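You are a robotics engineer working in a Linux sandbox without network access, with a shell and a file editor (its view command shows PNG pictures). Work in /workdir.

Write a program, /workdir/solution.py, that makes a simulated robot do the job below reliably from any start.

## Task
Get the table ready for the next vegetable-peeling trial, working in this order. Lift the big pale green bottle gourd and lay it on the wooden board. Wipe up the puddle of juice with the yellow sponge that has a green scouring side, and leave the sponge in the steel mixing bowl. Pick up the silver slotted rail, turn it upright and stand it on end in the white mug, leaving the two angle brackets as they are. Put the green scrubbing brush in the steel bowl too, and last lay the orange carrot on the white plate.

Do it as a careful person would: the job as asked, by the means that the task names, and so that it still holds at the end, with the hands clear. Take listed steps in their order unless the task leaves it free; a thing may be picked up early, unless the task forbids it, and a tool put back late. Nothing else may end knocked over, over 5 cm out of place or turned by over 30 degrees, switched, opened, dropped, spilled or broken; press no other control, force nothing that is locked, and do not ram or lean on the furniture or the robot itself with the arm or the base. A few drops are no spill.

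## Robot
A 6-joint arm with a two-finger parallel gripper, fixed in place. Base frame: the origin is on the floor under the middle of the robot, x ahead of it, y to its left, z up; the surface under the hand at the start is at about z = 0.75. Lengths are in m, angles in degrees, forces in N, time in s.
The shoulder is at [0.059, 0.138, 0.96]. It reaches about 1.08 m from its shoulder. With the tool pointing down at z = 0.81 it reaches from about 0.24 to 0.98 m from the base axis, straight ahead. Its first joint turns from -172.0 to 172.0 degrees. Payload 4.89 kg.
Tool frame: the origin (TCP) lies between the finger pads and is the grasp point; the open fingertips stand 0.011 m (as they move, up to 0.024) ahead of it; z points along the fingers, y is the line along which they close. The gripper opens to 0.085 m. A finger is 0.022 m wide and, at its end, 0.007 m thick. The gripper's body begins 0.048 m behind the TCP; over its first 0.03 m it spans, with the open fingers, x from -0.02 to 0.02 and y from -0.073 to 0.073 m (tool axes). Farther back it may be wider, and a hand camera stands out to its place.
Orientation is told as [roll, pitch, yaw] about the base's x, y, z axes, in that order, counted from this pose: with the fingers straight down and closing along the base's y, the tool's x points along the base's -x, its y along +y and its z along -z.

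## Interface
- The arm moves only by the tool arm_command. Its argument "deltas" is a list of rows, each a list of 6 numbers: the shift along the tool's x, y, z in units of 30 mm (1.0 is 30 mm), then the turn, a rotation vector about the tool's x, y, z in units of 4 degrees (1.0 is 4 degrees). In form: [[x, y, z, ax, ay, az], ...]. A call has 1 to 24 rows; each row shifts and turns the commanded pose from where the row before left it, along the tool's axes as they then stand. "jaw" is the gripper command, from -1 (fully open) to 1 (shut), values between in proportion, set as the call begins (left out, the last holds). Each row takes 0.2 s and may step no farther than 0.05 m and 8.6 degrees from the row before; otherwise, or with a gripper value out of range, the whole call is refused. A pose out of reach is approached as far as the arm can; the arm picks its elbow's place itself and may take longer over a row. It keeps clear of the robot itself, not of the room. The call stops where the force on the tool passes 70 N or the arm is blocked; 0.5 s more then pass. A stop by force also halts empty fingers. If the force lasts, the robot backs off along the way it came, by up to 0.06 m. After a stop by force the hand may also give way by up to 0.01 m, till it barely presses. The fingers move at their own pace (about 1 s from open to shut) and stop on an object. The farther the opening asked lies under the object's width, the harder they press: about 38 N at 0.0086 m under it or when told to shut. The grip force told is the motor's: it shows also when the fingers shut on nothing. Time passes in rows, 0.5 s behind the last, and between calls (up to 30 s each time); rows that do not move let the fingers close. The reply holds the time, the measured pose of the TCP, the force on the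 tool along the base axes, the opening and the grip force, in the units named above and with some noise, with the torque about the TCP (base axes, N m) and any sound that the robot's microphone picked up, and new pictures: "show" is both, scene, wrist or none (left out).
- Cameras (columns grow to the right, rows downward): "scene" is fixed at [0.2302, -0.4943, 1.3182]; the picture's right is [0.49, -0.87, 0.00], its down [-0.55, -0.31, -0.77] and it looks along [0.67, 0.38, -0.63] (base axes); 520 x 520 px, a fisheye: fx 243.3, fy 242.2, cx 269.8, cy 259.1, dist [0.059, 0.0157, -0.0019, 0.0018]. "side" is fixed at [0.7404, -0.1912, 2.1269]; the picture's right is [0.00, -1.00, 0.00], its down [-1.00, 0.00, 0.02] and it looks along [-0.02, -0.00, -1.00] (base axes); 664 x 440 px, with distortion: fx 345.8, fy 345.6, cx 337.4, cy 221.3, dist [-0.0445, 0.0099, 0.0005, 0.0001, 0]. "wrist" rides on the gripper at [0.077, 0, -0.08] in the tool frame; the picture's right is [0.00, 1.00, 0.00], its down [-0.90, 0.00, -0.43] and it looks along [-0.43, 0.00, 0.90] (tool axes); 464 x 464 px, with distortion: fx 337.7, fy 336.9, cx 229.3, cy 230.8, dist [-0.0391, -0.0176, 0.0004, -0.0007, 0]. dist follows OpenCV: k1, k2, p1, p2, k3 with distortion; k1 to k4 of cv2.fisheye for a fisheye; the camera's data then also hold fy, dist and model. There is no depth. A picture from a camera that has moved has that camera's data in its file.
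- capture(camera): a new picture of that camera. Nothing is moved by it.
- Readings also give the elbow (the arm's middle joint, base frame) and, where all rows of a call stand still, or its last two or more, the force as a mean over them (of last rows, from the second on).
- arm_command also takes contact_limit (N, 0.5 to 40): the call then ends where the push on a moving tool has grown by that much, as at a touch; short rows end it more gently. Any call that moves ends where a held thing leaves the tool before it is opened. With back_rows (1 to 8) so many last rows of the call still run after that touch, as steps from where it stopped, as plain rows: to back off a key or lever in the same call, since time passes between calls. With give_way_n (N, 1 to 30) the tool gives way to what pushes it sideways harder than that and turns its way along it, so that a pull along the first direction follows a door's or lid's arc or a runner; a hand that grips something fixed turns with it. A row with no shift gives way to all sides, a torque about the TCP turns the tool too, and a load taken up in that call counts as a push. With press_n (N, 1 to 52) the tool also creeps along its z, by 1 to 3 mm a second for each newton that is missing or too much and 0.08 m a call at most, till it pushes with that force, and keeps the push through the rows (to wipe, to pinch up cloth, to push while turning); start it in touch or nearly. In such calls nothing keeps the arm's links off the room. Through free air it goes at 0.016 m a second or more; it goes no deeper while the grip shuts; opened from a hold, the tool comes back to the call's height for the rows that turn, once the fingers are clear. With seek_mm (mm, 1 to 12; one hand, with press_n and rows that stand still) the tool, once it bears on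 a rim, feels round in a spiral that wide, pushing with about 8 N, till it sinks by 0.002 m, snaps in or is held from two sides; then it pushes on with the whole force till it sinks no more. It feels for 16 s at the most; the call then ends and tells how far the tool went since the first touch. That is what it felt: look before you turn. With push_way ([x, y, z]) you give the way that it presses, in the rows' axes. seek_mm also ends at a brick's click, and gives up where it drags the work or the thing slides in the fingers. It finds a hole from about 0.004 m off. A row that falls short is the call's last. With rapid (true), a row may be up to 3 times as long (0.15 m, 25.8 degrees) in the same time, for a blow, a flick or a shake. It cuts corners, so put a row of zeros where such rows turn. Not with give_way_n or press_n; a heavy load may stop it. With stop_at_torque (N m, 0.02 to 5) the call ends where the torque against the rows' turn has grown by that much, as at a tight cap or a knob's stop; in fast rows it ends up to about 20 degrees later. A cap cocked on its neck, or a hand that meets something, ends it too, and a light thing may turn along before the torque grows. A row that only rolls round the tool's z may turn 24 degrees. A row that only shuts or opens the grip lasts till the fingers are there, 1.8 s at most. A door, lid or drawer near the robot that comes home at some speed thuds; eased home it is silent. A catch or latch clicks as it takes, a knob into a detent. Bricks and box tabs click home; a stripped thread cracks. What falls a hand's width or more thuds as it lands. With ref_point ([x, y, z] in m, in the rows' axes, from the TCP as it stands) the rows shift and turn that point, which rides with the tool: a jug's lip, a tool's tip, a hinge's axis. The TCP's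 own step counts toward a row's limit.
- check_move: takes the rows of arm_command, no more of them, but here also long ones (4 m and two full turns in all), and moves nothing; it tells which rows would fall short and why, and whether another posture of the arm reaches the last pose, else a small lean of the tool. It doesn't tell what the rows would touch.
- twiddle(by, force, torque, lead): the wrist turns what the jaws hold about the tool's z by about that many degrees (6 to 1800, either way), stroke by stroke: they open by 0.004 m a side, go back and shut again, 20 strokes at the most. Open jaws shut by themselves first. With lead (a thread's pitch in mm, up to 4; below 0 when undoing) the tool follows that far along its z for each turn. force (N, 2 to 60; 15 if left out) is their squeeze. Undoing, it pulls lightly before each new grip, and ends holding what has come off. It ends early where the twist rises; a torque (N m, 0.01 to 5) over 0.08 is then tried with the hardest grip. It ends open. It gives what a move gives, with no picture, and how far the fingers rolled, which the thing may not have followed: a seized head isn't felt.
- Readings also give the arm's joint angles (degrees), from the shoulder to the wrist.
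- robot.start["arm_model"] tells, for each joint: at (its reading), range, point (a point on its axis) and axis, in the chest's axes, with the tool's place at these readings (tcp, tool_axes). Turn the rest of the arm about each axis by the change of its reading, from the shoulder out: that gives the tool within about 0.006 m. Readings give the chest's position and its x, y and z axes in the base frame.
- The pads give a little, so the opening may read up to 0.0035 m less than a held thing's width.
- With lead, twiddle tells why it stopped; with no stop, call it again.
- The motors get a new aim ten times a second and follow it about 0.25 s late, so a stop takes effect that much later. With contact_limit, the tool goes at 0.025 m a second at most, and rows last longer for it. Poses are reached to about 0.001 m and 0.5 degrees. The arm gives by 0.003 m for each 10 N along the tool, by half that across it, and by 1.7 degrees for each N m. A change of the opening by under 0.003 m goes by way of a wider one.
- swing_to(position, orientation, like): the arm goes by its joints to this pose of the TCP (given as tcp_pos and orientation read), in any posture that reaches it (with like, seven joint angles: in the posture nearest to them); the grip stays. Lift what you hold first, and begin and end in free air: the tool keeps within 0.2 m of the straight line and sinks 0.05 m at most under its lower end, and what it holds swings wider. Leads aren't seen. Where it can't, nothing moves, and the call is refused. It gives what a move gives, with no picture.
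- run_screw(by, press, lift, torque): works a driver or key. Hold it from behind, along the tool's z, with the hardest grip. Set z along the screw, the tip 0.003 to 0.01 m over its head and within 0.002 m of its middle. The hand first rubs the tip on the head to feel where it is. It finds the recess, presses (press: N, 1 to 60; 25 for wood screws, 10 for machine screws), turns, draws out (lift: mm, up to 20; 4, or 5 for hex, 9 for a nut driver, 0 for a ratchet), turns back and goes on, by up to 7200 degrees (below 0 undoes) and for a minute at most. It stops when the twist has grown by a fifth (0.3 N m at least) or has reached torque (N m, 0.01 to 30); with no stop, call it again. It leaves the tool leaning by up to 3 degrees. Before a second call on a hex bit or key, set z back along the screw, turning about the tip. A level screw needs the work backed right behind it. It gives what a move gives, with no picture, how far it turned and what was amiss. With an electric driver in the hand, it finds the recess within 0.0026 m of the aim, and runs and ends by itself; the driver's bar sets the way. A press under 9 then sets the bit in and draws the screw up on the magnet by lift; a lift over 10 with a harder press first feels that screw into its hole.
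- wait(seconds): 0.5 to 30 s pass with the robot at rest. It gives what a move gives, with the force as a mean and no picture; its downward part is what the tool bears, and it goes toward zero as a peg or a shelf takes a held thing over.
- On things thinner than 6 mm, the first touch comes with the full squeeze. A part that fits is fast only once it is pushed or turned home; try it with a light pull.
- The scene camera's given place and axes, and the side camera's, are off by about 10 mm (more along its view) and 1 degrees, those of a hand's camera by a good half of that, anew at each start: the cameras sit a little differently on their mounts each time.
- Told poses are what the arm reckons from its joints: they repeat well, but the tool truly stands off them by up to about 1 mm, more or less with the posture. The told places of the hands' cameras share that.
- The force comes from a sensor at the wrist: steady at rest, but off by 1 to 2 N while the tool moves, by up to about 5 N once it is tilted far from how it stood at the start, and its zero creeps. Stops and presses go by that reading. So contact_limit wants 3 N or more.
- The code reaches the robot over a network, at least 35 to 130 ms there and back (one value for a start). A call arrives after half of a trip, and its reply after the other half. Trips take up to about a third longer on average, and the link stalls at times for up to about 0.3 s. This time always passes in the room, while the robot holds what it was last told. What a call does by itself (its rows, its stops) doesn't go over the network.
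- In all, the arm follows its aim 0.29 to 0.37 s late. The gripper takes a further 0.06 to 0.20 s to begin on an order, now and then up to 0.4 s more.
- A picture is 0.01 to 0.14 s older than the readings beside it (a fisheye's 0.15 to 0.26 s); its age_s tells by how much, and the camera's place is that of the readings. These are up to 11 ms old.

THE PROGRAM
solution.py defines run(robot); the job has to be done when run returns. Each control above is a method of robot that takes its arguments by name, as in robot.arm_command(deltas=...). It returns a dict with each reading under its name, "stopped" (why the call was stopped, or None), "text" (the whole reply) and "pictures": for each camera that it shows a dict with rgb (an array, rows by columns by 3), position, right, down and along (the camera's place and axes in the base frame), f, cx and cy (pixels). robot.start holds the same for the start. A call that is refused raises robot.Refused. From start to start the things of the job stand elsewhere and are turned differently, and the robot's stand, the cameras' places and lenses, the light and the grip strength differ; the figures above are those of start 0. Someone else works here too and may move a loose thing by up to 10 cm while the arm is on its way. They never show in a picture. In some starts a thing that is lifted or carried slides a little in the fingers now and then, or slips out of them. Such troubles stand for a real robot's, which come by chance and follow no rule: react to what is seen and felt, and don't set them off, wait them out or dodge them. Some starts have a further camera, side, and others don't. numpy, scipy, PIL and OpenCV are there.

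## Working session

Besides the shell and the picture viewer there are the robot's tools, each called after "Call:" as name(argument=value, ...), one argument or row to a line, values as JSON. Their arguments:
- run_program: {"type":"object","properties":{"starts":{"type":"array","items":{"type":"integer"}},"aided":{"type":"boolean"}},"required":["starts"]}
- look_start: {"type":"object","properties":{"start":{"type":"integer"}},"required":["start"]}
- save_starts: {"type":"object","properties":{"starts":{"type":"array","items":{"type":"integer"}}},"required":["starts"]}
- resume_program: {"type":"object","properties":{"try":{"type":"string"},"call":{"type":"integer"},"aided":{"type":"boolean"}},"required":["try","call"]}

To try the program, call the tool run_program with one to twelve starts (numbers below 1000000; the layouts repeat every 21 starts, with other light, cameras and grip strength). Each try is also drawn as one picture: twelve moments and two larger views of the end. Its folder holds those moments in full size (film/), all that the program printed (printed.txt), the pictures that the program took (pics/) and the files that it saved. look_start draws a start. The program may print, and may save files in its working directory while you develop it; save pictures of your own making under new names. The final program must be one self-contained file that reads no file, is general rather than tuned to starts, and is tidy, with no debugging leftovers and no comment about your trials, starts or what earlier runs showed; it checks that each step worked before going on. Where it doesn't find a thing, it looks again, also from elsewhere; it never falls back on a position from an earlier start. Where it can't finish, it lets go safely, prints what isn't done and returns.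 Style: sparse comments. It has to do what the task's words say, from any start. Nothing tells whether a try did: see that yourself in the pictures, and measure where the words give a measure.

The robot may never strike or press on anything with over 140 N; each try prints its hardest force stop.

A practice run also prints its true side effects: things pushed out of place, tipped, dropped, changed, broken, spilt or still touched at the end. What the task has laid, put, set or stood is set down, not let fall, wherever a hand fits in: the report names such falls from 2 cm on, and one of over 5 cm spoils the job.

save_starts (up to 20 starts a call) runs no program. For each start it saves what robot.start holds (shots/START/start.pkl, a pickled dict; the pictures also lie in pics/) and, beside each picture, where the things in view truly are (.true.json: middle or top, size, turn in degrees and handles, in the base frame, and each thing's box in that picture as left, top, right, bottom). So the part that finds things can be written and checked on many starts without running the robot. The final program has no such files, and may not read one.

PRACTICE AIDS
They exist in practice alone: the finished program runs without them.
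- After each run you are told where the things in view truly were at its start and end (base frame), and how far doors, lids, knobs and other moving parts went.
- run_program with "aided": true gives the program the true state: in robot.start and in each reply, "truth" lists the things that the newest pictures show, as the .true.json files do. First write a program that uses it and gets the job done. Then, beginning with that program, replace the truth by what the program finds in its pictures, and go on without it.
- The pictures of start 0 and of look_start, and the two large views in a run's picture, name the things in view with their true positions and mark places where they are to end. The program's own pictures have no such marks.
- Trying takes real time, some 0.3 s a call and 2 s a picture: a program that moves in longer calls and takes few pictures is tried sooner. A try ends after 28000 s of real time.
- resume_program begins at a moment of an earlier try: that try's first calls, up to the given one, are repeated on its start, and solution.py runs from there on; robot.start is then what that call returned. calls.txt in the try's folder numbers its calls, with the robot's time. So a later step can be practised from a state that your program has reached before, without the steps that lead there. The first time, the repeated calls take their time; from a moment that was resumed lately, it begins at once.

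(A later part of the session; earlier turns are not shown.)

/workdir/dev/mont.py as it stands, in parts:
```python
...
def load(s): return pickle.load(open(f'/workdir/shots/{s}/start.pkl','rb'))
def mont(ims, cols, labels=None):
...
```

View /workdir/dev/scene0.png

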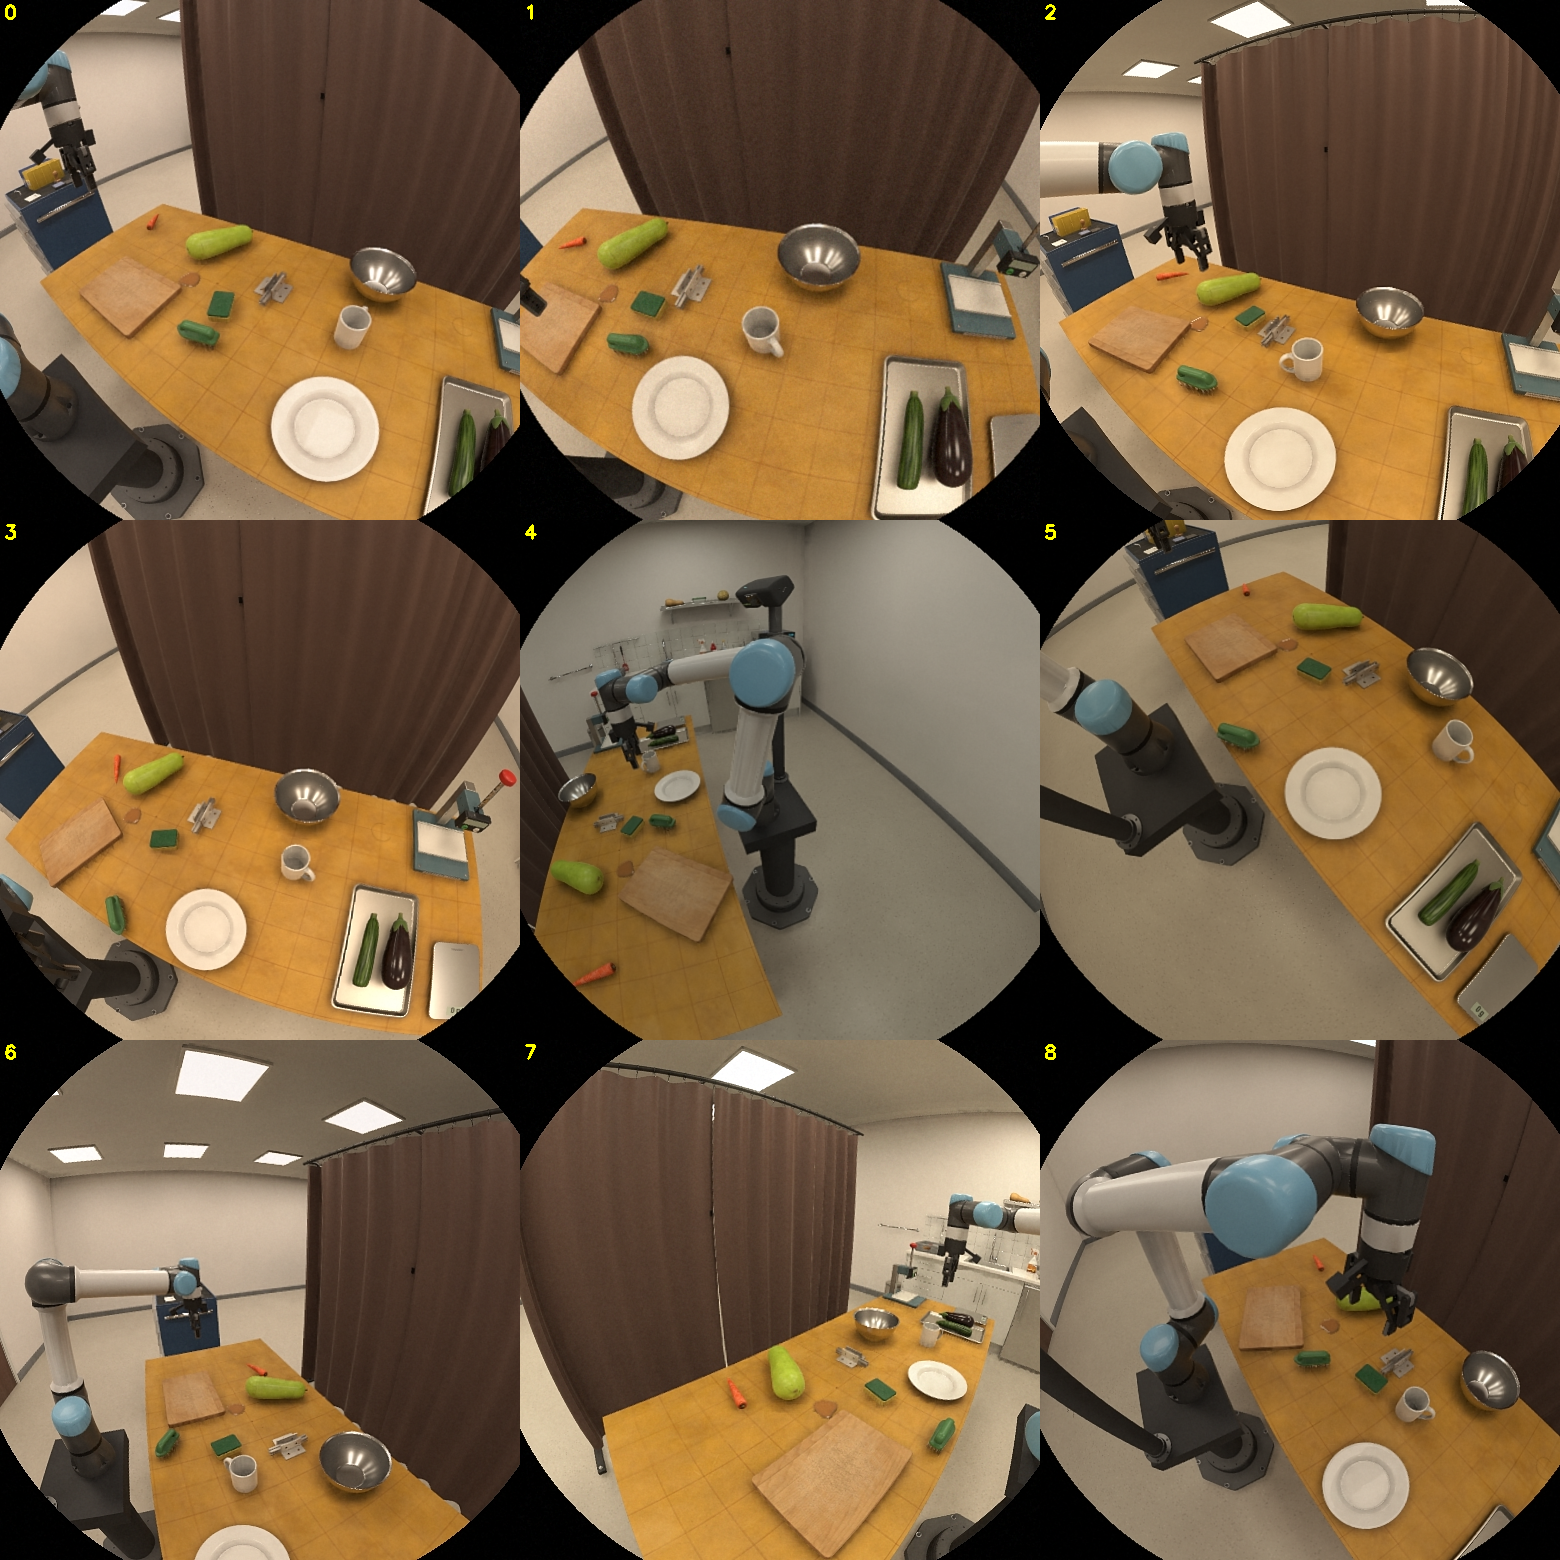

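View /workdir/dev/wrist0.png

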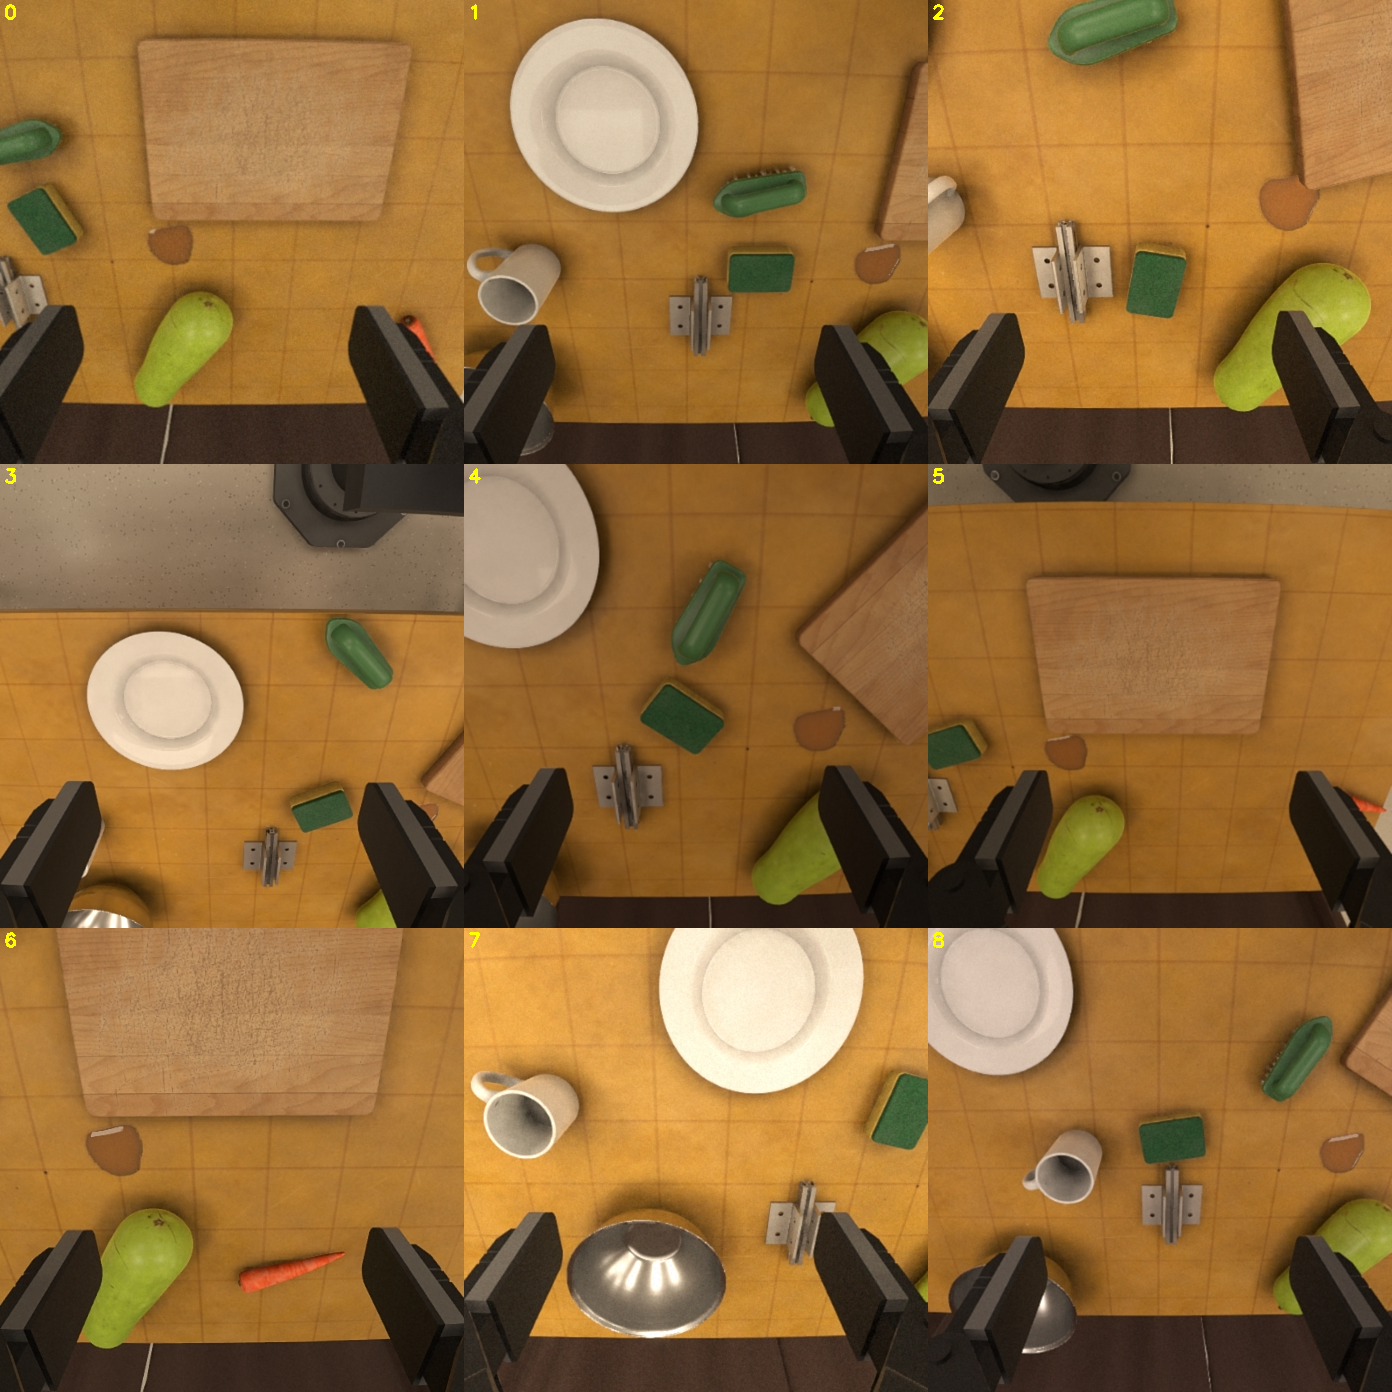

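```bash
cd /workdir; cat > dev/t1.py <<'EOF'
from mont import *
import json
for a,rg in enumerate([range(0,12),range(12,24)]):
    Image.fromarray(mont([cv2.resize(load(s)['pictures']['side']['rgb'][110:380,100:620],None,fx=1.0,fy=1.0) for s in rg],3,list(rg))).save(f'/workdir/dev/side{a}.png')
def truth(s):
    T={}
    for c in ['scene','wrist','side']:
        for t in json.load(open(f'/workdir/shots/{s}/pics/000_{c}.true.json'))['things']: T[t['name']]=t
    return T
for n in ['bottle gourd','wooden board','sponge','steel mixing bowl','slotted rail','mug','vegetable brush','carrot','dinner plate']:
    print(n)
    for s in range(24):
        t=truth(s).get(n)
        if t is None: print(s,None); continue
        print(s,t['centre'],t.get('size'),t.get('yaw'),t.get('tilt'),t.get('foot_top_z',t.get('top_z')),t.get('handles',''))
print(set(k for s in range(40) for k in truth(s)))
for s in range(24): 
    p=load(s)['pictures']['side']; print(s,p['position'],p['along'],p['right'],p['f'],p['rgb'].shape)
EOF
cd dev; python3 t1.py
```

```text
bottle gourd
0 [0.818, 0.052, 0.794] [0.28, 0.104, 0.098] -29.0 4 [0.735, 0.853] 
1 [0.818, 0.001, 0.794] [0.28, 0.104, 0.098] -29.0 4 [0.735, 0.853] 
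2 [0.818, 0.152, 0.794] [0.28, 0.104, 0.098] -29.0 4 [0.735, 0.853] 
3 [0.868, 0.002, 0.794] [0.28, 0.104, 0.098] -29.0 4 [0.735, 0.853] 
4 [0.818, 0.051, 0.794] [0.28, 0.104, 0.098] -29.0 4 [0.735, 0.853] 
5 [0.818, 0.152, 0.794] [0.28, 0.104, 0.098] -29.0 4 [0.735, 0.853] 
6 [0.818, 0.152, 0.794] [0.28, 0.104, 0.098] -29.0 4 [0.735, 0.853] 
7 [0.918, 0.201, 0.794] [0.28, 0.104, 0.098] -29.0 4 [0.735, 0.853] 
8 [0.818, 0.002, 0.794] [0.28, 0.104, 0.098] -29.0 4 [0.735, 0.853] 
9 [0.868, 0.151, 0.794] [0.28, 0.104, 0.098] -29.0 4 [0.735, 0.853] 
10 [0.818, 0.051, 0.794] [0.28, 0.104, 0.098] -29.0 4 [0.735, 0.853] 
11 [0.918, 0.052, 0.794] [0.28, 0.104, 0.098] -29.0 4 [0.735, 0.853] 
12 [0.818, 0.102, 0.794] [0.28, 0.104, 0.098] -29.0 4 [0.735, 0.853] 
13 [0.918, 0.152, 0.794] [0.28, 0.104, 0.098] -29.0 4 [0.735, 0.853] 
14 [0.968, 0.102, 0.794] [0.28, 0.104, 0.098] -29.0 4 [0.735, 0.853] 
15 [0.768, 0.051, 0.794] [0.28, 0.104, 0.098] -29.0 4 [0.735, 0.853] 
16 [0.818, 0.101, 0.794] [0.28, 0.104, 0.098] -29.0 4 [0.735, 0.853] 
17 [0.918, 0.102, 0.794] [0.28, 0.104, 0.098] -29.0 4 [0.735, 0.853] 
18 [0.918, 0.052, 0.794] [0.28, 0.104, 0.098] -29.0 4 [0.735, 0.853] 
19 [0.868, 0.101, 0.794] [0.28, 0.104, 0.098] -29.0 4 [0.735, 0.853] 
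20 [0.818, 0.152, 0.794] [0.28, 0.104, 0.098] -29.0 4 [0.735, 0.853] 
21 [0.818, 0.052, 0.794] [0.28, 0.104, 0.098] -29.0 4 [0.735, 0.853] 
22 [0.818, 0.001, 0.794] [0.28, 0.104, 0.098] -29.0 4 [0.735, 0.853] 
23 [0.818, 0.152, 0.794] [0.28, 0.104, 0.098] -29.0 4 [0.735, 0.853] 
wooden board
0 [0.45, 0.2, 0.761] [0.34, 0.24, 0.022] -90.0 0 [0.75, 0.772] 
1 None
2 [0.445, 0.296, 0.761] [0.34, 0.24, 0.022] 104.0 0 [0.75, 0.772] 
3 None
4 None
5 [0.45, 0.3, 0.761] [0.34, 0.24, 0.022] -90.0 0 [0.75, 0.772] 
6 [0.45, 0.3, 0.761] [0.34, 0.24, 0.022] -90.0 0 [0.75, 0.772] 
7 None
8 None
9 [0.482, 0.308, 0.761] [0.34, 0.24, 0.022] 163.0 0 [0.75, 0.772] 
10 None
11 [0.55, 0.2, 0.761] [0.34, 0.24, 0.022] -90.0 0 [0.75, 0.772] 
12 [0.45, 0.25, 0.761] [0.34, 0.24, 0.022] -90.0 0 [0.75, 0.772] 
13 None
14 [0.6, 0.25, 0.761] [0.34, 0.24, 0.022] -90.0 0 [0.75, 0.772] 
15 None
16 None
17 [0.55, 0.25, 0.761] [0.34, 0.24, 0.022] -90.0 0 [0.75, 0.772] 
18 [0.561, 0.193, 0.761] [0.34, 0.24, 0.022] -85.0 0 [0.75, 0.772] 
19 [0.5, 0.25, 0.761] [0.34, 0.24, 0.022] -90.0 0 [0.75, 0.772] 
20 None
21 [0.45, 0.2, 0.761] [0.34, 0.24, 0.022] -90.0 0 [0.75, 0.772] 
22 None
23 None
sponge
0 [0.571, -0.133, 0.766] None None None 0.782 
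1 [0.621, -0.19, 0.766] None None None 0.782 
2 [0.726, -0.017, 0.766] None None None 0.782 
3 [0.628, -0.196, 0.766] None None None 0.782 
4 [0.589, -0.142, 0.766] None None None 0.782 
5 [0.595, -0.037, 0.766] None None None 0.782 
6 [0.515, -0.048, 0.766] None None None 0.782 
7 [0.627, 0.031, 0.766] None None None 0.782 
8 [0.589, -0.279, 0.766] None None None 0.782 
9 [0.709, -0.017, 0.766] None None None 0.782 
10 [0.578, -0.124, 0.766] None None None 0.782 
11 [0.615, -0.243, 0.766] None None None 0.782 
12 [0.681, -0.07, 0.766] None None None 0.782 
13 [0.64, -0.015, 0.766] None None None 0.782 
14 [0.706, -0.016, 0.766] None None None 0.782 
15 [0.54, -0.182, 0.766] None None None 0.782 
16 [0.549, -0.12, 0.766] None None None 0.782 
17 [0.697, -0.021, 0.766] None None None 0.782 
18 [0.653, -0.114, 0.766] None None None 0.782 
19 [0.605, -0.172, 0.766] None None None 0.782 
20 [0.525, -0.067, 0.766] None None None 0.782 
21 [0.571, -0.133, 0.766] None None None 0.782 
22 [0.621, -0.19, 0.766] None None None 0.782 
23 [0.726, -0.017, 0.766] None None None 0.782 
steel mixing bowl
0 [0.876, -0.531, 0.8] [0.22, 0.217, 0.1] -97.0 0 [0.75, 0.85] 
1 [0.852, -0.623, 0.8] [0.22, 0.217, 0.1] 91.0 0 [0.75, 0.85] 
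2 [0.884, -0.455, 0.8] [0.22, 0.217, 0.1] -20.0 0 [0.75, 0.85] 
3 [0.911, -0.61, 0.8] [0.22, 0.217, 0.1] -149.0 0 [0.75, 0.85] 
4 [0.897, -0.449, 0.8] [0.22, 0.217, 0.1] -150.0 0 [0.75, 0.85] 
5 [0.86, -0.31, 0.8] [0.22, 0.217, 0.1] -90.0 0 [0.75, 0.85] 
6 [0.827, -0.339, 0.8] [0.22, 0.217, 0.1] 6.0 0 [0.75, 0.85] 
7 [0.854, -0.313, 0.8] [0.22, 0.217, 0.1] -171.0 0 [0.75, 0.85] 
8 [0.877, -0.549, 0.8] [0.22, 0.217, 0.1] -55.0 0 [0.75, 0.85] 
9 [0.94, -0.415, 0.8] [0.22, 0.217, 0.1] 107.0 0 [0.75, 0.85] 
10 [0.886, -0.488, 0.8] [0.22, 0.217, 0.1] 133.0 0 [0.75, 0.85] 
11 [0.97, -0.466, 0.8] [0.22, 0.217, 0.1] 36.0 0 [0.75, 0.85] 
12 [0.844, -0.451, 0.8] [0.22, 0.217, 0.1] 1.0 0 [0.75, 0.85] 
13 [0.996, -0.396, 0.8] [0.22, 0.217, 0.1] 122.0 0 [0.75, 0.85] 
14 [1.022, -0.43, 0.8] [0.22, 0.217, 0.1] 168.0 0 [0.75, 0.85] 
15 [0.793, -0.584, 0.8] [0.22, 0.217, 0.1] -89.0 0 [0.75, 0.85] 
16 [0.904, -0.416, 0.8] [0.22, 0.217, 0.1] 176.0 0 [0.75, 0.85] 
17 [0.988, -0.429, 0.8] [0.22, 0.217, 0.1] 94.0 0 [0.75, 0.85] 
18 [0.942, -0.476, 0.8] [0.22, 0.217, 0.1] -78.0 0 [0.75, 0.85] 
19 [0.906, -0.484, 0.8] [0.22, 0.217, 0.1] 132.0 0 [0.75, 0.85] 
20 [0.896, -0.334, 0.8] [0.22, 0.217, 0.1] -170.0 0 [0.75, 0.85] 
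21 [0.876, -0.531, 0.8] [0.22, 0.217, 0.1] -97.0 0 [0.75, 0.85] 
22 [0.852, -0.623, 0.8] [0.22, 0.217, 0.1] 91.0 0 [0.75, 0.85] 
23 [0.884, -0.455, 0.8] [0.22, 0.217, 0.1] -20.0 0 [0.75, 0.85] 
slotted rail
0 [0.719, -0.228, 0.76] [0.02, 0.15, 0.02] -90.0 0 [0.75, 0.77] 
1 [0.719, -0.278, 0.76] [0.02, 0.15, 0.02] -90.0 0 [0.75, 0.77] 
2 [0.719, -0.128, 0.76] [0.02, 0.15, 0.02] -90.0 0 [0.75, 0.77] 
3 [0.769, -0.278, 0.76] [0.02, 0.15, 0.02] -90.0 0 [0.75, 0.77] 
4 [0.719, -0.228, 0.76] [0.02, 0.15, 0.02] -90.0 0 [0.75, 0.77] 
5 [0.719, -0.128, 0.76] [0.02, 0.15, 0.02] -90.0 0 [0.75, 0.77] 
6 [0.719, -0.128, 0.76] [0.02, 0.15, 0.02] -90.0 0 [0.75, 0.77] 
7 [0.819, -0.078, 0.76] [0.02, 0.15, 0.02] -90.0 0 [0.75, 0.77] 
8 [0.719, -0.278, 0.76] [0.02, 0.15, 0.02] -90.0 0 [0.75, 0.77] 
9 [0.769, -0.128, 0.76] [0.02, 0.15, 0.02] -90.0 0 [0.75, 0.77] 
10 [0.719, -0.228, 0.76] [0.02, 0.15, 0.02] -90.0 0 [0.75, 0.77] 
11 [0.819, -0.228, 0.76] [0.02, 0.15, 0.02] -90.0 0 [0.75, 0.77] 
12 [0.719, -0.178, 0.76] [0.02, 0.15, 0.02] -90.0 0 [0.75, 0.77] 
13 [0.819, -0.128, 0.76] [0.02, 0.15, 0.02] -90.0 0 [0.75, 0.77] 
14 [0.869, -0.178, 0.76] [0.02, 0.15, 0.02] -90.0 0 [0.75, 0.77] 
15 [0.669, -0.228, 0.76] [0.02, 0.15, 0.02] -90.0 0 [0.75, 0.77] 
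16 [0.719, -0.178, 0.76] [0.02, 0.15, 0.02] -90.0 0 [0.75, 0.77] 
17 [0.819, -0.178, 0.76] [0.02, 0.15, 0.02] -90.0 0 [0.75, 0.77] 
18 [0.819, -0.228, 0.76] [0.02, 0.15, 0.02] -90.0 0 [0.75, 0.77] 
19 [0.769, -0.178, 0.76] [0.02, 0.15, 0.02] -90.0 0 [0.75, 0.77] 
20 [0.719, -0.128, 0.76] [0.02, 0.15, 0.02] -90.0 0 [0.75, 0.77] 
21 [0.719, -0.228, 0.76] [0.02, 0.15, 0.02] -90.0 0 [0.75, 0.77] 
22 [0.719, -0.278, 0.76] [0.02, 0.15, 0.02] -90.0 0 [0.75, 0.77] 
23 [0.719, -0.128, 0.76] [0.02, 0.15, 0.02] -90.0 0 [0.75, 0.77] 
mug
0 [0.668, -0.5, 0.797] [0.116, 0.078, 0.095] -16.0 0 [0.75, 0.845] [[0.72, -0.514, 0.805]]
1 [0.611, -0.547, 0.797] [0.116, 0.078, 0.095] -130.0 0 [0.75, 0.845] [[0.577, -0.588, 0.805]]
2 [0.609, -0.278, 0.797] [0.116, 0.078, 0.095] 130.0 0 [0.75, 0.845] [[0.575, -0.237, 0.805]]
3 [0.677, -0.647, 0.797] [0.116, 0.078, 0.095] -118.0 0 [0.75, 0.845] [[0.651, -0.694, 0.805]]
4 [0.517, -0.56, 0.797] [0.116, 0.078, 0.095] 51.0 0 [0.75, 0.845] [[0.551, -0.518, 0.805]]
5 [0.721, -0.495, 0.797] [0.116, 0.078, 0.095] -97.0 0 [0.75, 0.845] [[0.715, -0.548, 0.805]]
6 [0.515, -0.186, 0.797] [0.116, 0.078, 0.095] 121.0 0 [0.75, 0.845] [[0.487, -0.14, 0.805]]
7 [0.61, -0.454, 0.797] [0.116, 0.078, 0.095] -130.0 0 [0.75, 0.845] [[0.576, -0.495, 0.805]]
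8 [0.624, -0.446, 0.797] [0.116, 0.078, 0.095] -71.0 0 [0.75, 0.845] [[0.641, -0.497, 0.805]]
9 [0.694, -0.454, 0.797] [0.116, 0.078, 0.095] 152.0 0 [0.75, 0.845] [[0.647, -0.428, 0.805]]
10 [0.634, -0.501, 0.797] [0.116, 0.078, 0.095] 139.0 0 [0.75, 0.845] [[0.594, -0.467, 0.805]]
11 [0.708, -0.376, 0.797] [0.116, 0.078, 0.095] 121.0 0 [0.75, 0.845] [[0.68, -0.33, 0.805]]
12 [0.65, -0.368, 0.797] [0.116, 0.078, 0.095] -90.0 0 [0.75, 0.845] [[0.65, -0.422, 0.805]]
13 [0.73, -0.421, 0.797] [0.116, 0.078, 0.095] 110.0 0 [0.75, 0.845] [[0.712, -0.371, 0.805]]
14 [0.823, -0.362, 0.797] [0.116, 0.078, 0.095] 81.0 0 [0.75, 0.845] [[0.831, -0.309, 0.805]]
15 [0.624, -0.442, 0.797] [0.116, 0.078, 0.095] -84.0 0 [0.75, 0.845] [[0.629, -0.495, 0.805]]
16 [0.662, -0.544, 0.797] [0.116, 0.078, 0.095] -136.0 0 [0.75, 0.845] [[0.624, -0.581, 0.805]]
17 [0.748, -0.358, 0.797] [0.116, 0.078, 0.095] 40.0 0 [0.75, 0.845] [[0.788, -0.324, 0.805]]
18 [0.732, -0.564, 0.797] [0.116, 0.078, 0.095] 162.0 0 [0.75, 0.845] [[0.681, -0.548, 0.805]]
19 [0.665, -0.424, 0.797] [0.116, 0.078, 0.095] 34.0 0 [0.75, 0.845] [[0.709, -0.394, 0.805]]
20 [0.603, -0.343, 0.797] [0.116, 0.078, 0.095] 47.0 0 [0.75, 0.845] [[0.64, -0.304, 0.805]]
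21 [0.668, -0.5, 0.797] [0.116, 0.078, 0.095] -16.0 0 [0.75, 0.845] [[0.72, -0.514, 0.805]]
22 [0.611, -0.547, 0.797] [0.116, 0.078, 0.095] -130.0 0 [0.75, 0.845] [[0.577, -0.588, 0.805]]
23 [0.609, -0.278, 0.797] [0.116, 0.078, 0.095] 130.0 0 [0.75, 0.845] [[0.575, -0.237, 0.805]]
vegetable brush
0 [0.454, -0.14, 0.782] [0.124, 0.052, 0.064] 102.0 0 [0.75, 0.814] [[0.455, -0.147, 0.805]]
1 [0.497, -0.204, 0.782] [0.124, 0.052, 0.064] -76.0 0 [0.75, 0.814] [[0.496, -0.198, 0.805]]
2 [0.433, -0.055, 0.782] [0.124, 0.052, 0.064] -74.0 0 [0.75, 0.814] [[0.431, -0.049, 0.805]]
3 [0.337, -0.185, 0.782] [0.124, 0.052, 0.064] -134.0 0 [0.75, 0.814] [[0.342, -0.18, 0.805]]
4 [0.454, -0.114, 0.782] [0.124, 0.052, 0.064] -28.0 0 [0.75, 0.814] [[0.448, -0.11, 0.805]]
5 [0.282, -0.115, 0.782] [0.124, 0.052, 0.064] -57.0 0 [0.75, 0.814] [[0.279, -0.109, 0.805]]
6 [0.316, 0.025, 0.782] [0.124, 0.052, 0.064] -131.0 0 [0.75, 0.814] [[0.32, 0.03, 0.805]]
7 [0.387, 0.075, 0.782] [0.124, 0.052, 0.064] -94.0 0 [0.75, 0.814] [[0.388, 0.082, 0.805]]
8 [0.467, -0.11, 0.782] [0.124, 0.052, 0.064] 150.0 0 [0.75, 0.814] [[0.473, -0.114, 0.805]]
9 [0.531, 0.038, 0.782] [0.124, 0.052, 0.064] -125.0 0 [0.75, 0.814] [[0.535, 0.044, 0.805]]
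10 [0.341, -0.245, 0.782] [0.124, 0.052, 0.064] -2.0 0 [0.75, 0.814] [[0.334, -0.245, 0.805]]
11 [0.571, -0.065, 0.782] [0.124, 0.052, 0.064] -87.0 0 [0.75, 0.814] [[0.57, -0.058, 0.805]]
12 [0.455, -0.078, 0.782] [0.124, 0.052, 0.064] -153.0 0 [0.75, 0.814] [[0.461, -0.075, 0.805]]
13 [0.391, 0.058, 0.782] [0.124, 0.052, 0.064] 0.0 0 [0.75, 0.814] [[0.384, 0.058, 0.805]]
14 [0.441, -0.1, 0.782] [0.124, 0.052, 0.064] -34.0 0 [0.75, 0.814] [[0.435, -0.097, 0.805]]
15 [0.422, -0.066, 0.782] [0.124, 0.052, 0.064] 122.0 0 [0.75, 0.814] [[0.426, -0.071, 0.805]]
16 [0.315, 0.007, 0.782] [0.124, 0.052, 0.064] 153.0 0 [0.75, 0.814] [[0.321, 0.003, 0.805]]
17 [0.376, -0.012, 0.782] [0.124, 0.052, 0.064] 73.0 0 [0.75, 0.814] [[0.374, -0.018, 0.805]]
18 [0.484, -0.085, 0.782] [0.124, 0.052, 0.064] 152.0 0 [0.75, 0.814] [[0.49, -0.089, 0.805]]
19 [0.401, -0.112, 0.782] [0.124, 0.052, 0.064] 47.0 0 [0.75, 0.814] [[0.396, -0.117, 0.805]]
20 [0.347, 0.02, 0.782] [0.124, 0.052, 0.064] -32.0 0 [0.75, 0.814] [[0.341, 0.023, 0.805]]
21 [0.454, -0.14, 0.782] [0.124, 0.052, 0.064] 102.0 0 [0.75, 0.814] [[0.455, -0.147, 0.805]]
22 [0.497, -0.204, 0.782] [0.124, 0.052, 0.064] -76.0 0 [0.75, 0.814] [[0.496, -0.198, 0.805]]
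23 [0.433, -0.055, 0.782] [0.124, 0.052, 0.064] -74.0 0 [0.75, 0.814] [[0.431, -0.049, 0.805]]
carrot
0 [0.833, 0.513, 0.766] [0.167, 0.033, 0.032] -143.0 0 [0.75, 0.782] 
1 [0.76, 0.389, 0.766] [0.167, 0.033, 0.032] -66.0 0 [0.75, 0.782] 
2 [0.799, 0.549, 0.766] [0.167, 0.033, 0.032] 141.0 0 [0.75, 0.782] 
3 [0.843, 0.242, 0.766] [0.167, 0.033, 0.032] 39.0 0 [0.75, 0.782] 
4 [0.74, 0.42, 0.766] [0.167, 0.033, 0.032] -169.0 0 [0.75, 0.782] 
5 [0.729, 0.681, 0.766] [0.167, 0.033, 0.032] -110.0 0 [0.75, 0.782] 
6 [0.817, 0.395, 0.766] [0.167, 0.033, 0.032] -74.0 0 [0.75, 0.782] 
7 [0.962, 0.377, 0.766] [0.167, 0.033, 0.032] 167.0 0 [0.75, 0.782] 
8 [0.814, 0.39, 0.766] [0.167, 0.033, 0.032] -107.0 0 [0.75, 0.782] 
9 [0.806, 0.397, 0.766] [0.167, 0.033, 0.032] 92.0 0 [0.75, 0.782] 
10 [0.928, 0.458, 0.766] [0.167, 0.033, 0.032] -15.0 0 [0.75, 0.782] 
11 [0.901, 0.544, 0.766] [0.167, 0.033, 0.032] 156.0 0 [0.75, 0.782] 
12 [0.745, 0.525, 0.766] [0.167, 0.033, 0.032] 92.0 0 [0.75, 0.782] 
13 [0.898, 0.492, 0.766] [0.167, 0.033, 0.032] -36.0 0 [0.75, 0.782] 
14 [0.807, 0.616, 0.766] [0.167, 0.033, 0.032] 59.0 0 [0.75, 0.782] 
15 [0.71, 0.262, 0.766] [0.167, 0.033, 0.032] -132.0 0 [0.75, 0.782] 
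16 [0.938, 0.46, 0.766] [0.167, 0.033, 0.032] 1.0 0 [0.75, 0.782] 
17 [0.73, 0.572, 0.766] [0.167, 0.033, 0.032] 155.0 0 [0.75, 0.782] 
18 [0.936, 0.354, 0.766] [0.167, 0.033, 0.032] -82.0 0 [0.75, 0.782] 
19 [0.769, 0.511, 0.766] [0.167, 0.033, 0.032] 74.0 0 [0.75, 0.782] 
20 [0.925, 0.485, 0.766] [0.167, 0.033, 0.032] 27.0 0 [0.75, 0.782] 
21 [0.833, 0.513, 0.766] [0.167, 0.033, 0.032] -143.0 0 [0.75, 0.782] 
22 [0.76, 0.389, 0.766] [0.167, 0.033, 0.032] -66.0 0 [0.75, 0.782] 
23 [0.799, 0.549, 0.766] [0.167, 0.033, 0.032] 141.0 0 [0.75, 0.782] 
dinner plate
0 [0.4, -0.525, 0.762] [0.23, 0.226, 0.025] 136.0 0 [0.75, 0.775] 
1 [0.41, -0.4, 0.762] [0.23, 0.226, 0.025] -90.0 0 [0.75, 0.775] 
2 [0.377, -0.347, 0.762] [0.23, 0.226, 0.025] -169.0 0 [0.75, 0.775] 
3 [0.425, -0.453, 0.762] [0.23, 0.226, 0.025] 131.0 0 [0.75, 0.775] 
4 [0.374, -0.339, 0.762] [0.23, 0.226, 0.025] -105.0 0 [0.75, 0.775] 
5 [0.385, -0.38, 0.762] [0.23, 0.226, 0.025] 81.0 0 [0.75, 0.775] 
6 [0.418, -0.444, 0.762] [0.23, 0.226, 0.025] 120.0 0 [0.75, 0.775] 
7 [0.489, -0.173, 0.762] [0.23, 0.226, 0.025] -69.0 0 [0.75, 0.775] 
8 [0.375, -0.523, 0.762] [0.23, 0.226, 0.025] 51.0 0 [0.75, 0.775] 
9 [0.428, -0.209, 0.762] [0.23, 0.226, 0.025] -153.0 0 [0.75, 0.775] 
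10 [0.41, -0.483, 0.762] [0.23, 0.226, 0.025] 108.0 0 [0.75, 0.775] 
11 [0.481, -0.492, 0.762] [0.23, 0.226, 0.025] -101.0 0 [0.75, 0.775] 
12 [0.47, -0.344, 0.762] [0.23, 0.226, 0.025] -7.0 0 [0.75, 0.775] 
13 [0.477, -0.263, 0.762] [0.23, 0.226, 0.025] 110.0 0 [0.75, 0.775] 
14 [0.561, -0.359, 0.762] [0.23, 0.226, 0.025] -32.0 0 [0.75, 0.775] 
15 [0.395, -0.55, 0.762] [0.23, 0.226, 0.025] 158.0 0 [0.75, 0.775] 
16 [0.361, -0.261, 0.762] [0.23, 0.226, 0.025] -106.0 0 [0.75, 0.775] 
17 [0.472, -0.431, 0.762] [0.23, 0.226, 0.025] -66.0 0 [0.75, 0.775] 
18 [0.465, -0.41, 0.762] [0.23, 0.226, 0.025] -20.0 0 [0.75, 0.775] 
19 [0.44, -0.405, 0.762] [0.23, 0.226, 0.025] 11.0 0 [0.75, 0.775] 
20 [0.349, -0.421, 0.762] [0.23, 0.226, 0.025] 171.0 0 [0.75, 0.775] 
21 [0.4, -0.525, 0.762] [0.23, 0.226, 0.025] 136.0 0 [0.75, 0.775] 
22 [0.41, -0.4, 0.762] [0.23, 0.226, 0.025] -90.0 0 [0.75, 0.775] 
23 [0.377, -0.347, 0.762] [0.23, 0.226, 0.025] -169.0 0 [0.75, 0.775] 
{'board', 'sponge', 'bottle gourd', 'vegetable brush', 'angle bracket', 'wooden board', 'carrot', 'slotted rail', 'mug', 'dinner plate', 'steel mixing bowl'}
0 [ 0.7404 -0.1912  2.1269] [-0.023  -0.002  -0.9997] [ 0.    -1.     0.002] 345.8 (440, 664, 3)
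1 [ 0.4846 -0.3301  2.1168] [ 0.1155  0.0681 -0.991 ] [ 0.5083 -0.8612  0.    ] 533.6 (440, 664, 3)
2 [ 0.8679 -0.1358  2.1223] [-0.1262  0.104  -0.9865] [0.6361 0.7716 0.    ] 333.4 (440, 664, 3)
3 [0.9332 0.0042 2.0457] [-0.2129 -0.1945 -0.9575] [-0.6746  0.7382  0.    ] 411.3 (440, 664, 3)
4 [ 0.7295 -0.5048  2.0123] [-0.1667  0.1988 -0.9658] [0.7662 0.6426 0.    ] 320.7 (440, 664, 3)
5 [ 0.5981 -0.1604  2.0796] [ 0.0525  0.1463 -0.9878] [ 0.9413 -0.3375  0.    ] 325.7 (440, 664, 3)
6 [ 0.659  -0.2268  1.9974] [-0.1352  0.1029 -0.9855] [0.6056 0.7958 0.    ] 330.6 (440, 664, 3)
7 [0.9634 0.182  1.9296] [-0.2432 -0.157  -0.9572] [-0.5424  0.8401  0.    ] 372.4 (440, 664, 3)
8 [ 0.5946 -0.2157  2.1496] [ 0.0678  0.0309 -0.9972] [ 0.4146 -0.91    0.    ] 311.8 (440, 664, 3)
9 [ 0.7708 -0.1476  2.0854] [-0.0436  0.0229 -0.9988] [0.4653 0.8852 0.    ] 363.3 (440, 664, 3)
10 [ 0.9493 -0.3161  2.0537] [-0.1457  0.1373 -0.9798] [0.6857 0.7279 0.    ] 365.3 (440, 664, 3)
11 [0.6655 0.3878 2.0924] [-0.0298 -0.3075 -0.9511] [-0.9953  0.0964  0.    ] 332.3 (440, 664, 3)
12 [0.9434 0.3172 2.0081] [-0.2102 -0.2724 -0.9389] [-0.7917  0.6109  0.    ] 372.0 (440, 664, 3)
13 [1.118  0.1027 2.0453] [-0.3088 -0.1717 -0.9355] [-0.486  0.874  0.   ] 417.2 (440, 664, 3)
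14 [1.0698 0.2377 2.1092] [-0.223  -0.2243 -0.9487] [-0.7091  0.7051  0.    ] 394.2 (440, 664, 3)
15 [ 0.9584 -0.2162  1.9705] [-0.3612 -0.0053 -0.9325] [-0.0146  0.9999  0.    ] 484.9 (440, 664, 3)
16 [ 0.7761 -0.386   2.0486] [-0.0698  0.1872 -0.9798] [0.937  0.3494 0.    ] 392.6 (440, 664, 3)
17 [0.7352 0.096  2.1273] [-0.0839 -0.0743 -0.9937] [-0.6633  0.7484  0.    ] 343.5 (440, 664, 3)
18 [ 0.6561 -0.4143  2.0377] [-0.0381  0.1567 -0.9869] [0.9717 0.2363 0.    ] 400.2 (440, 664, 3)
19 [ 0.8864 -0.0523  2.1403] [-0.1798  0.0143 -0.9836] [0.0792 0.9969 0.    ] 455.2 (440, 664, 3)
20 [1.0821 0.0562 2.3154] [-0.3321 -0.0583 -0.9414] [-0.173   0.9849  0.    ] 480.4 (440, 664, 3)
21 [ 0.9728 -0.0873  2.0768] [-0.3046  0.0078 -0.9524] [0.0256 0.9997 0.    ] 473.4 (440, 664, 3)
22 [0.8423 0.052  2.0893] [-0.128  -0.182  -0.9749] [-0.818   0.5753  0.    ] 375.8 (440, 664, 3)
23 [ 0.6109 -0.069   2.1645] [-0.0589  0.0497 -0.997 ] [0.6451 0.7641 0.    ] 288.3 (440, 664, 3)
```

View /workdir/dev/side0.png

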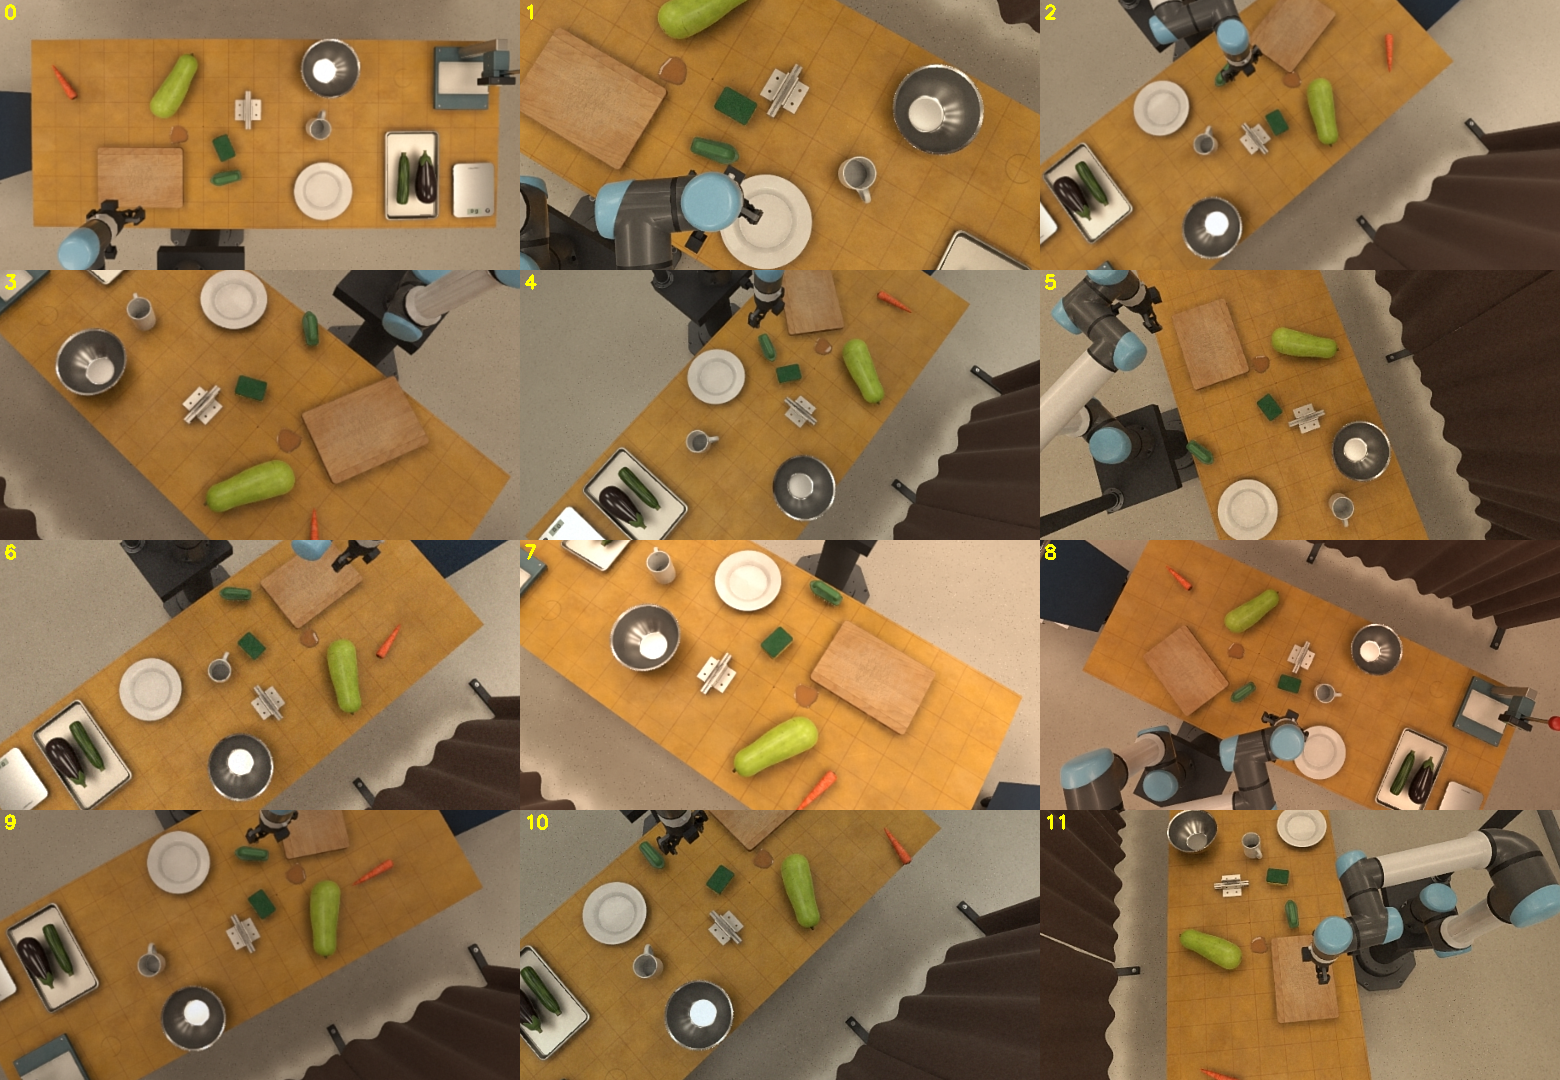

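```bash
cd /workdir
cat > dev/base.py <<'EOF'
import numpy as np
from scipy.spatial.transform import Rotation as Rot
R0=np.diag([-1.,1,-1])
def pose(r):
    return np.array(r['tcp_pos']), Rot.from_euler('xyz',r['orientation'],degrees=True).as_matrix()@R0
def tool(yaw=0,tilt=0,az=0):
    a=np.radians(az)
    return Rot.from_rotvec(np.radians(tilt)*np.array([np.sin(a),-np.cos(a),0])).as_matrix()@Rot.from_euler('z',yaw,degrees=True).as_matrix()@R0
class Arm:
    def __init__(s,robot):
        s.r=robot; s.last=robot.start
    def go(s,p,R=None,step=0.045,ang=8,**kw):
        p0,Ra=pose(s.last); p=np.array(p,float); R=Ra if R is None else R
        rv=Rot.from_matrix(Ra.T@R).as_rotvec()
        n=int(max(1,np.ceil(np.linalg.norm(p-p0)/step),np.ceil(np.degrees(np.linalg.norm(rv))/ang)))
        rows=[]
        for i in range(n):
            Ri=Ra@Rot.from_rotvec(rv*i/n).as_matrix()
            rows.append([*(Ri.T@(p-p0)/n/0.03),*(np.degrees(rv)/n/4)])
        for i in range(0,n,24):
            s.last=s.r.arm_command(deltas=[[float(v) for v in r] for r in rows[i:i+24]],**kw)
            if s.last['stopped']: print('STOP',s.last['stopped']); break
        return s.last
    def jaw(s,w,n=1):
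        s.last=s.r.arm_command(deltas=[[0]*6]*n,jaw=float(np.clip(1-2*w/0.085,-1,1))); return s.last
    def look(s,target,dist,R):
        al=R@np.array([-0.43,0,0.903]); c=np.array(target)-al*dist
        s.go(c-R@np.array([0.077,0,-0.08]),R)
        return s.r.capture(camera='wrist')
def brief(r): return ' '.join(f'{k}={r[k]}' for k in ['time_s','tcp_pos','orientation','contact_force','moment','width','grasp_force','joint angles','stopped'] if k in r)
EOF
cp dev/base.py solution.py; cat >> solution.py <<'EOF'
def run(robot):
    A=Arm(robot)
    T={t['name']:t for t in robot.start['truth']} if isinstance(robot.start['truth'],list) else robot.start['truth']
    print(robot.start['truth'])
    rail=np.array(T['slotted rail']['centre'])
    r=A.look(rail,0.25,tool(0,-25,0)); print(r.keys()); print(r['text']); print(A.last['text'])
    r=A.look(rail,0.25,tool(0,15,0))
    A.go(rail+[0,0,0.25],tool(0))
    r=A.look(rail,0.25,tool(-90,25,-90)); print(brief(A.last))
    A.go(rail+[0,0,0.25],tool(0))
    g=np.array(T['bottle gourd']['centre'])
    r=A.look(g,0.40,tool(-29,-25,-29)); print(brief(A.last))
    r=A.look(g,0.40,tool(-119,20,-119)); print(brief(A.last))
    r=A.look([0.62,0.05,0.75],0.25,tool(0,-25,0)); print(brief(A.last))
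    r=A.look(T['sponge']['centre'],0.25,tool(0,10,0)); print(brief(A.last))
    b=np.array(T['vegetable brush']['centre'])
    r=A.look(b,0.25,tool(0,-25,0)); print(brief(A.last))
    r=A.look(b,0.25,tool(12,25,12)); print(brief(A.last))
    r=A.look(b,0.25,tool(-78,25,-78)); print(brief(A.last))
    A.go([0.55,-0.3,1.05],tool(0))
    r=A.look(T['mug']['centre'],0.3,tool(-30,-25,-30)); print(brief(A.last))
    r=A.look(T['steel mixing bowl']['centre'],0.4,tool(-30,0,-30)); print(brief(A.last))
    A.go([0.48,-0.35,1.05],tool(60)); robot.capture(camera='scene'); robot.capture(camera='side')
    A.go([0.48,-0.35,1.05],tool(-30)); robot.capture(camera='scene')
    A.go([0.40,-0.525,0.95],tool(0)); robot.capture(camera='wrist')
    for w in [0.06,0.03,0.0]:
        print(brief(A.jaw(w))); robot.capture(camera='wrist')
    print(robot.check_move(deltas=[[-30,0,0,0,0,0]]))
EOF
```

```text
(no output)
```

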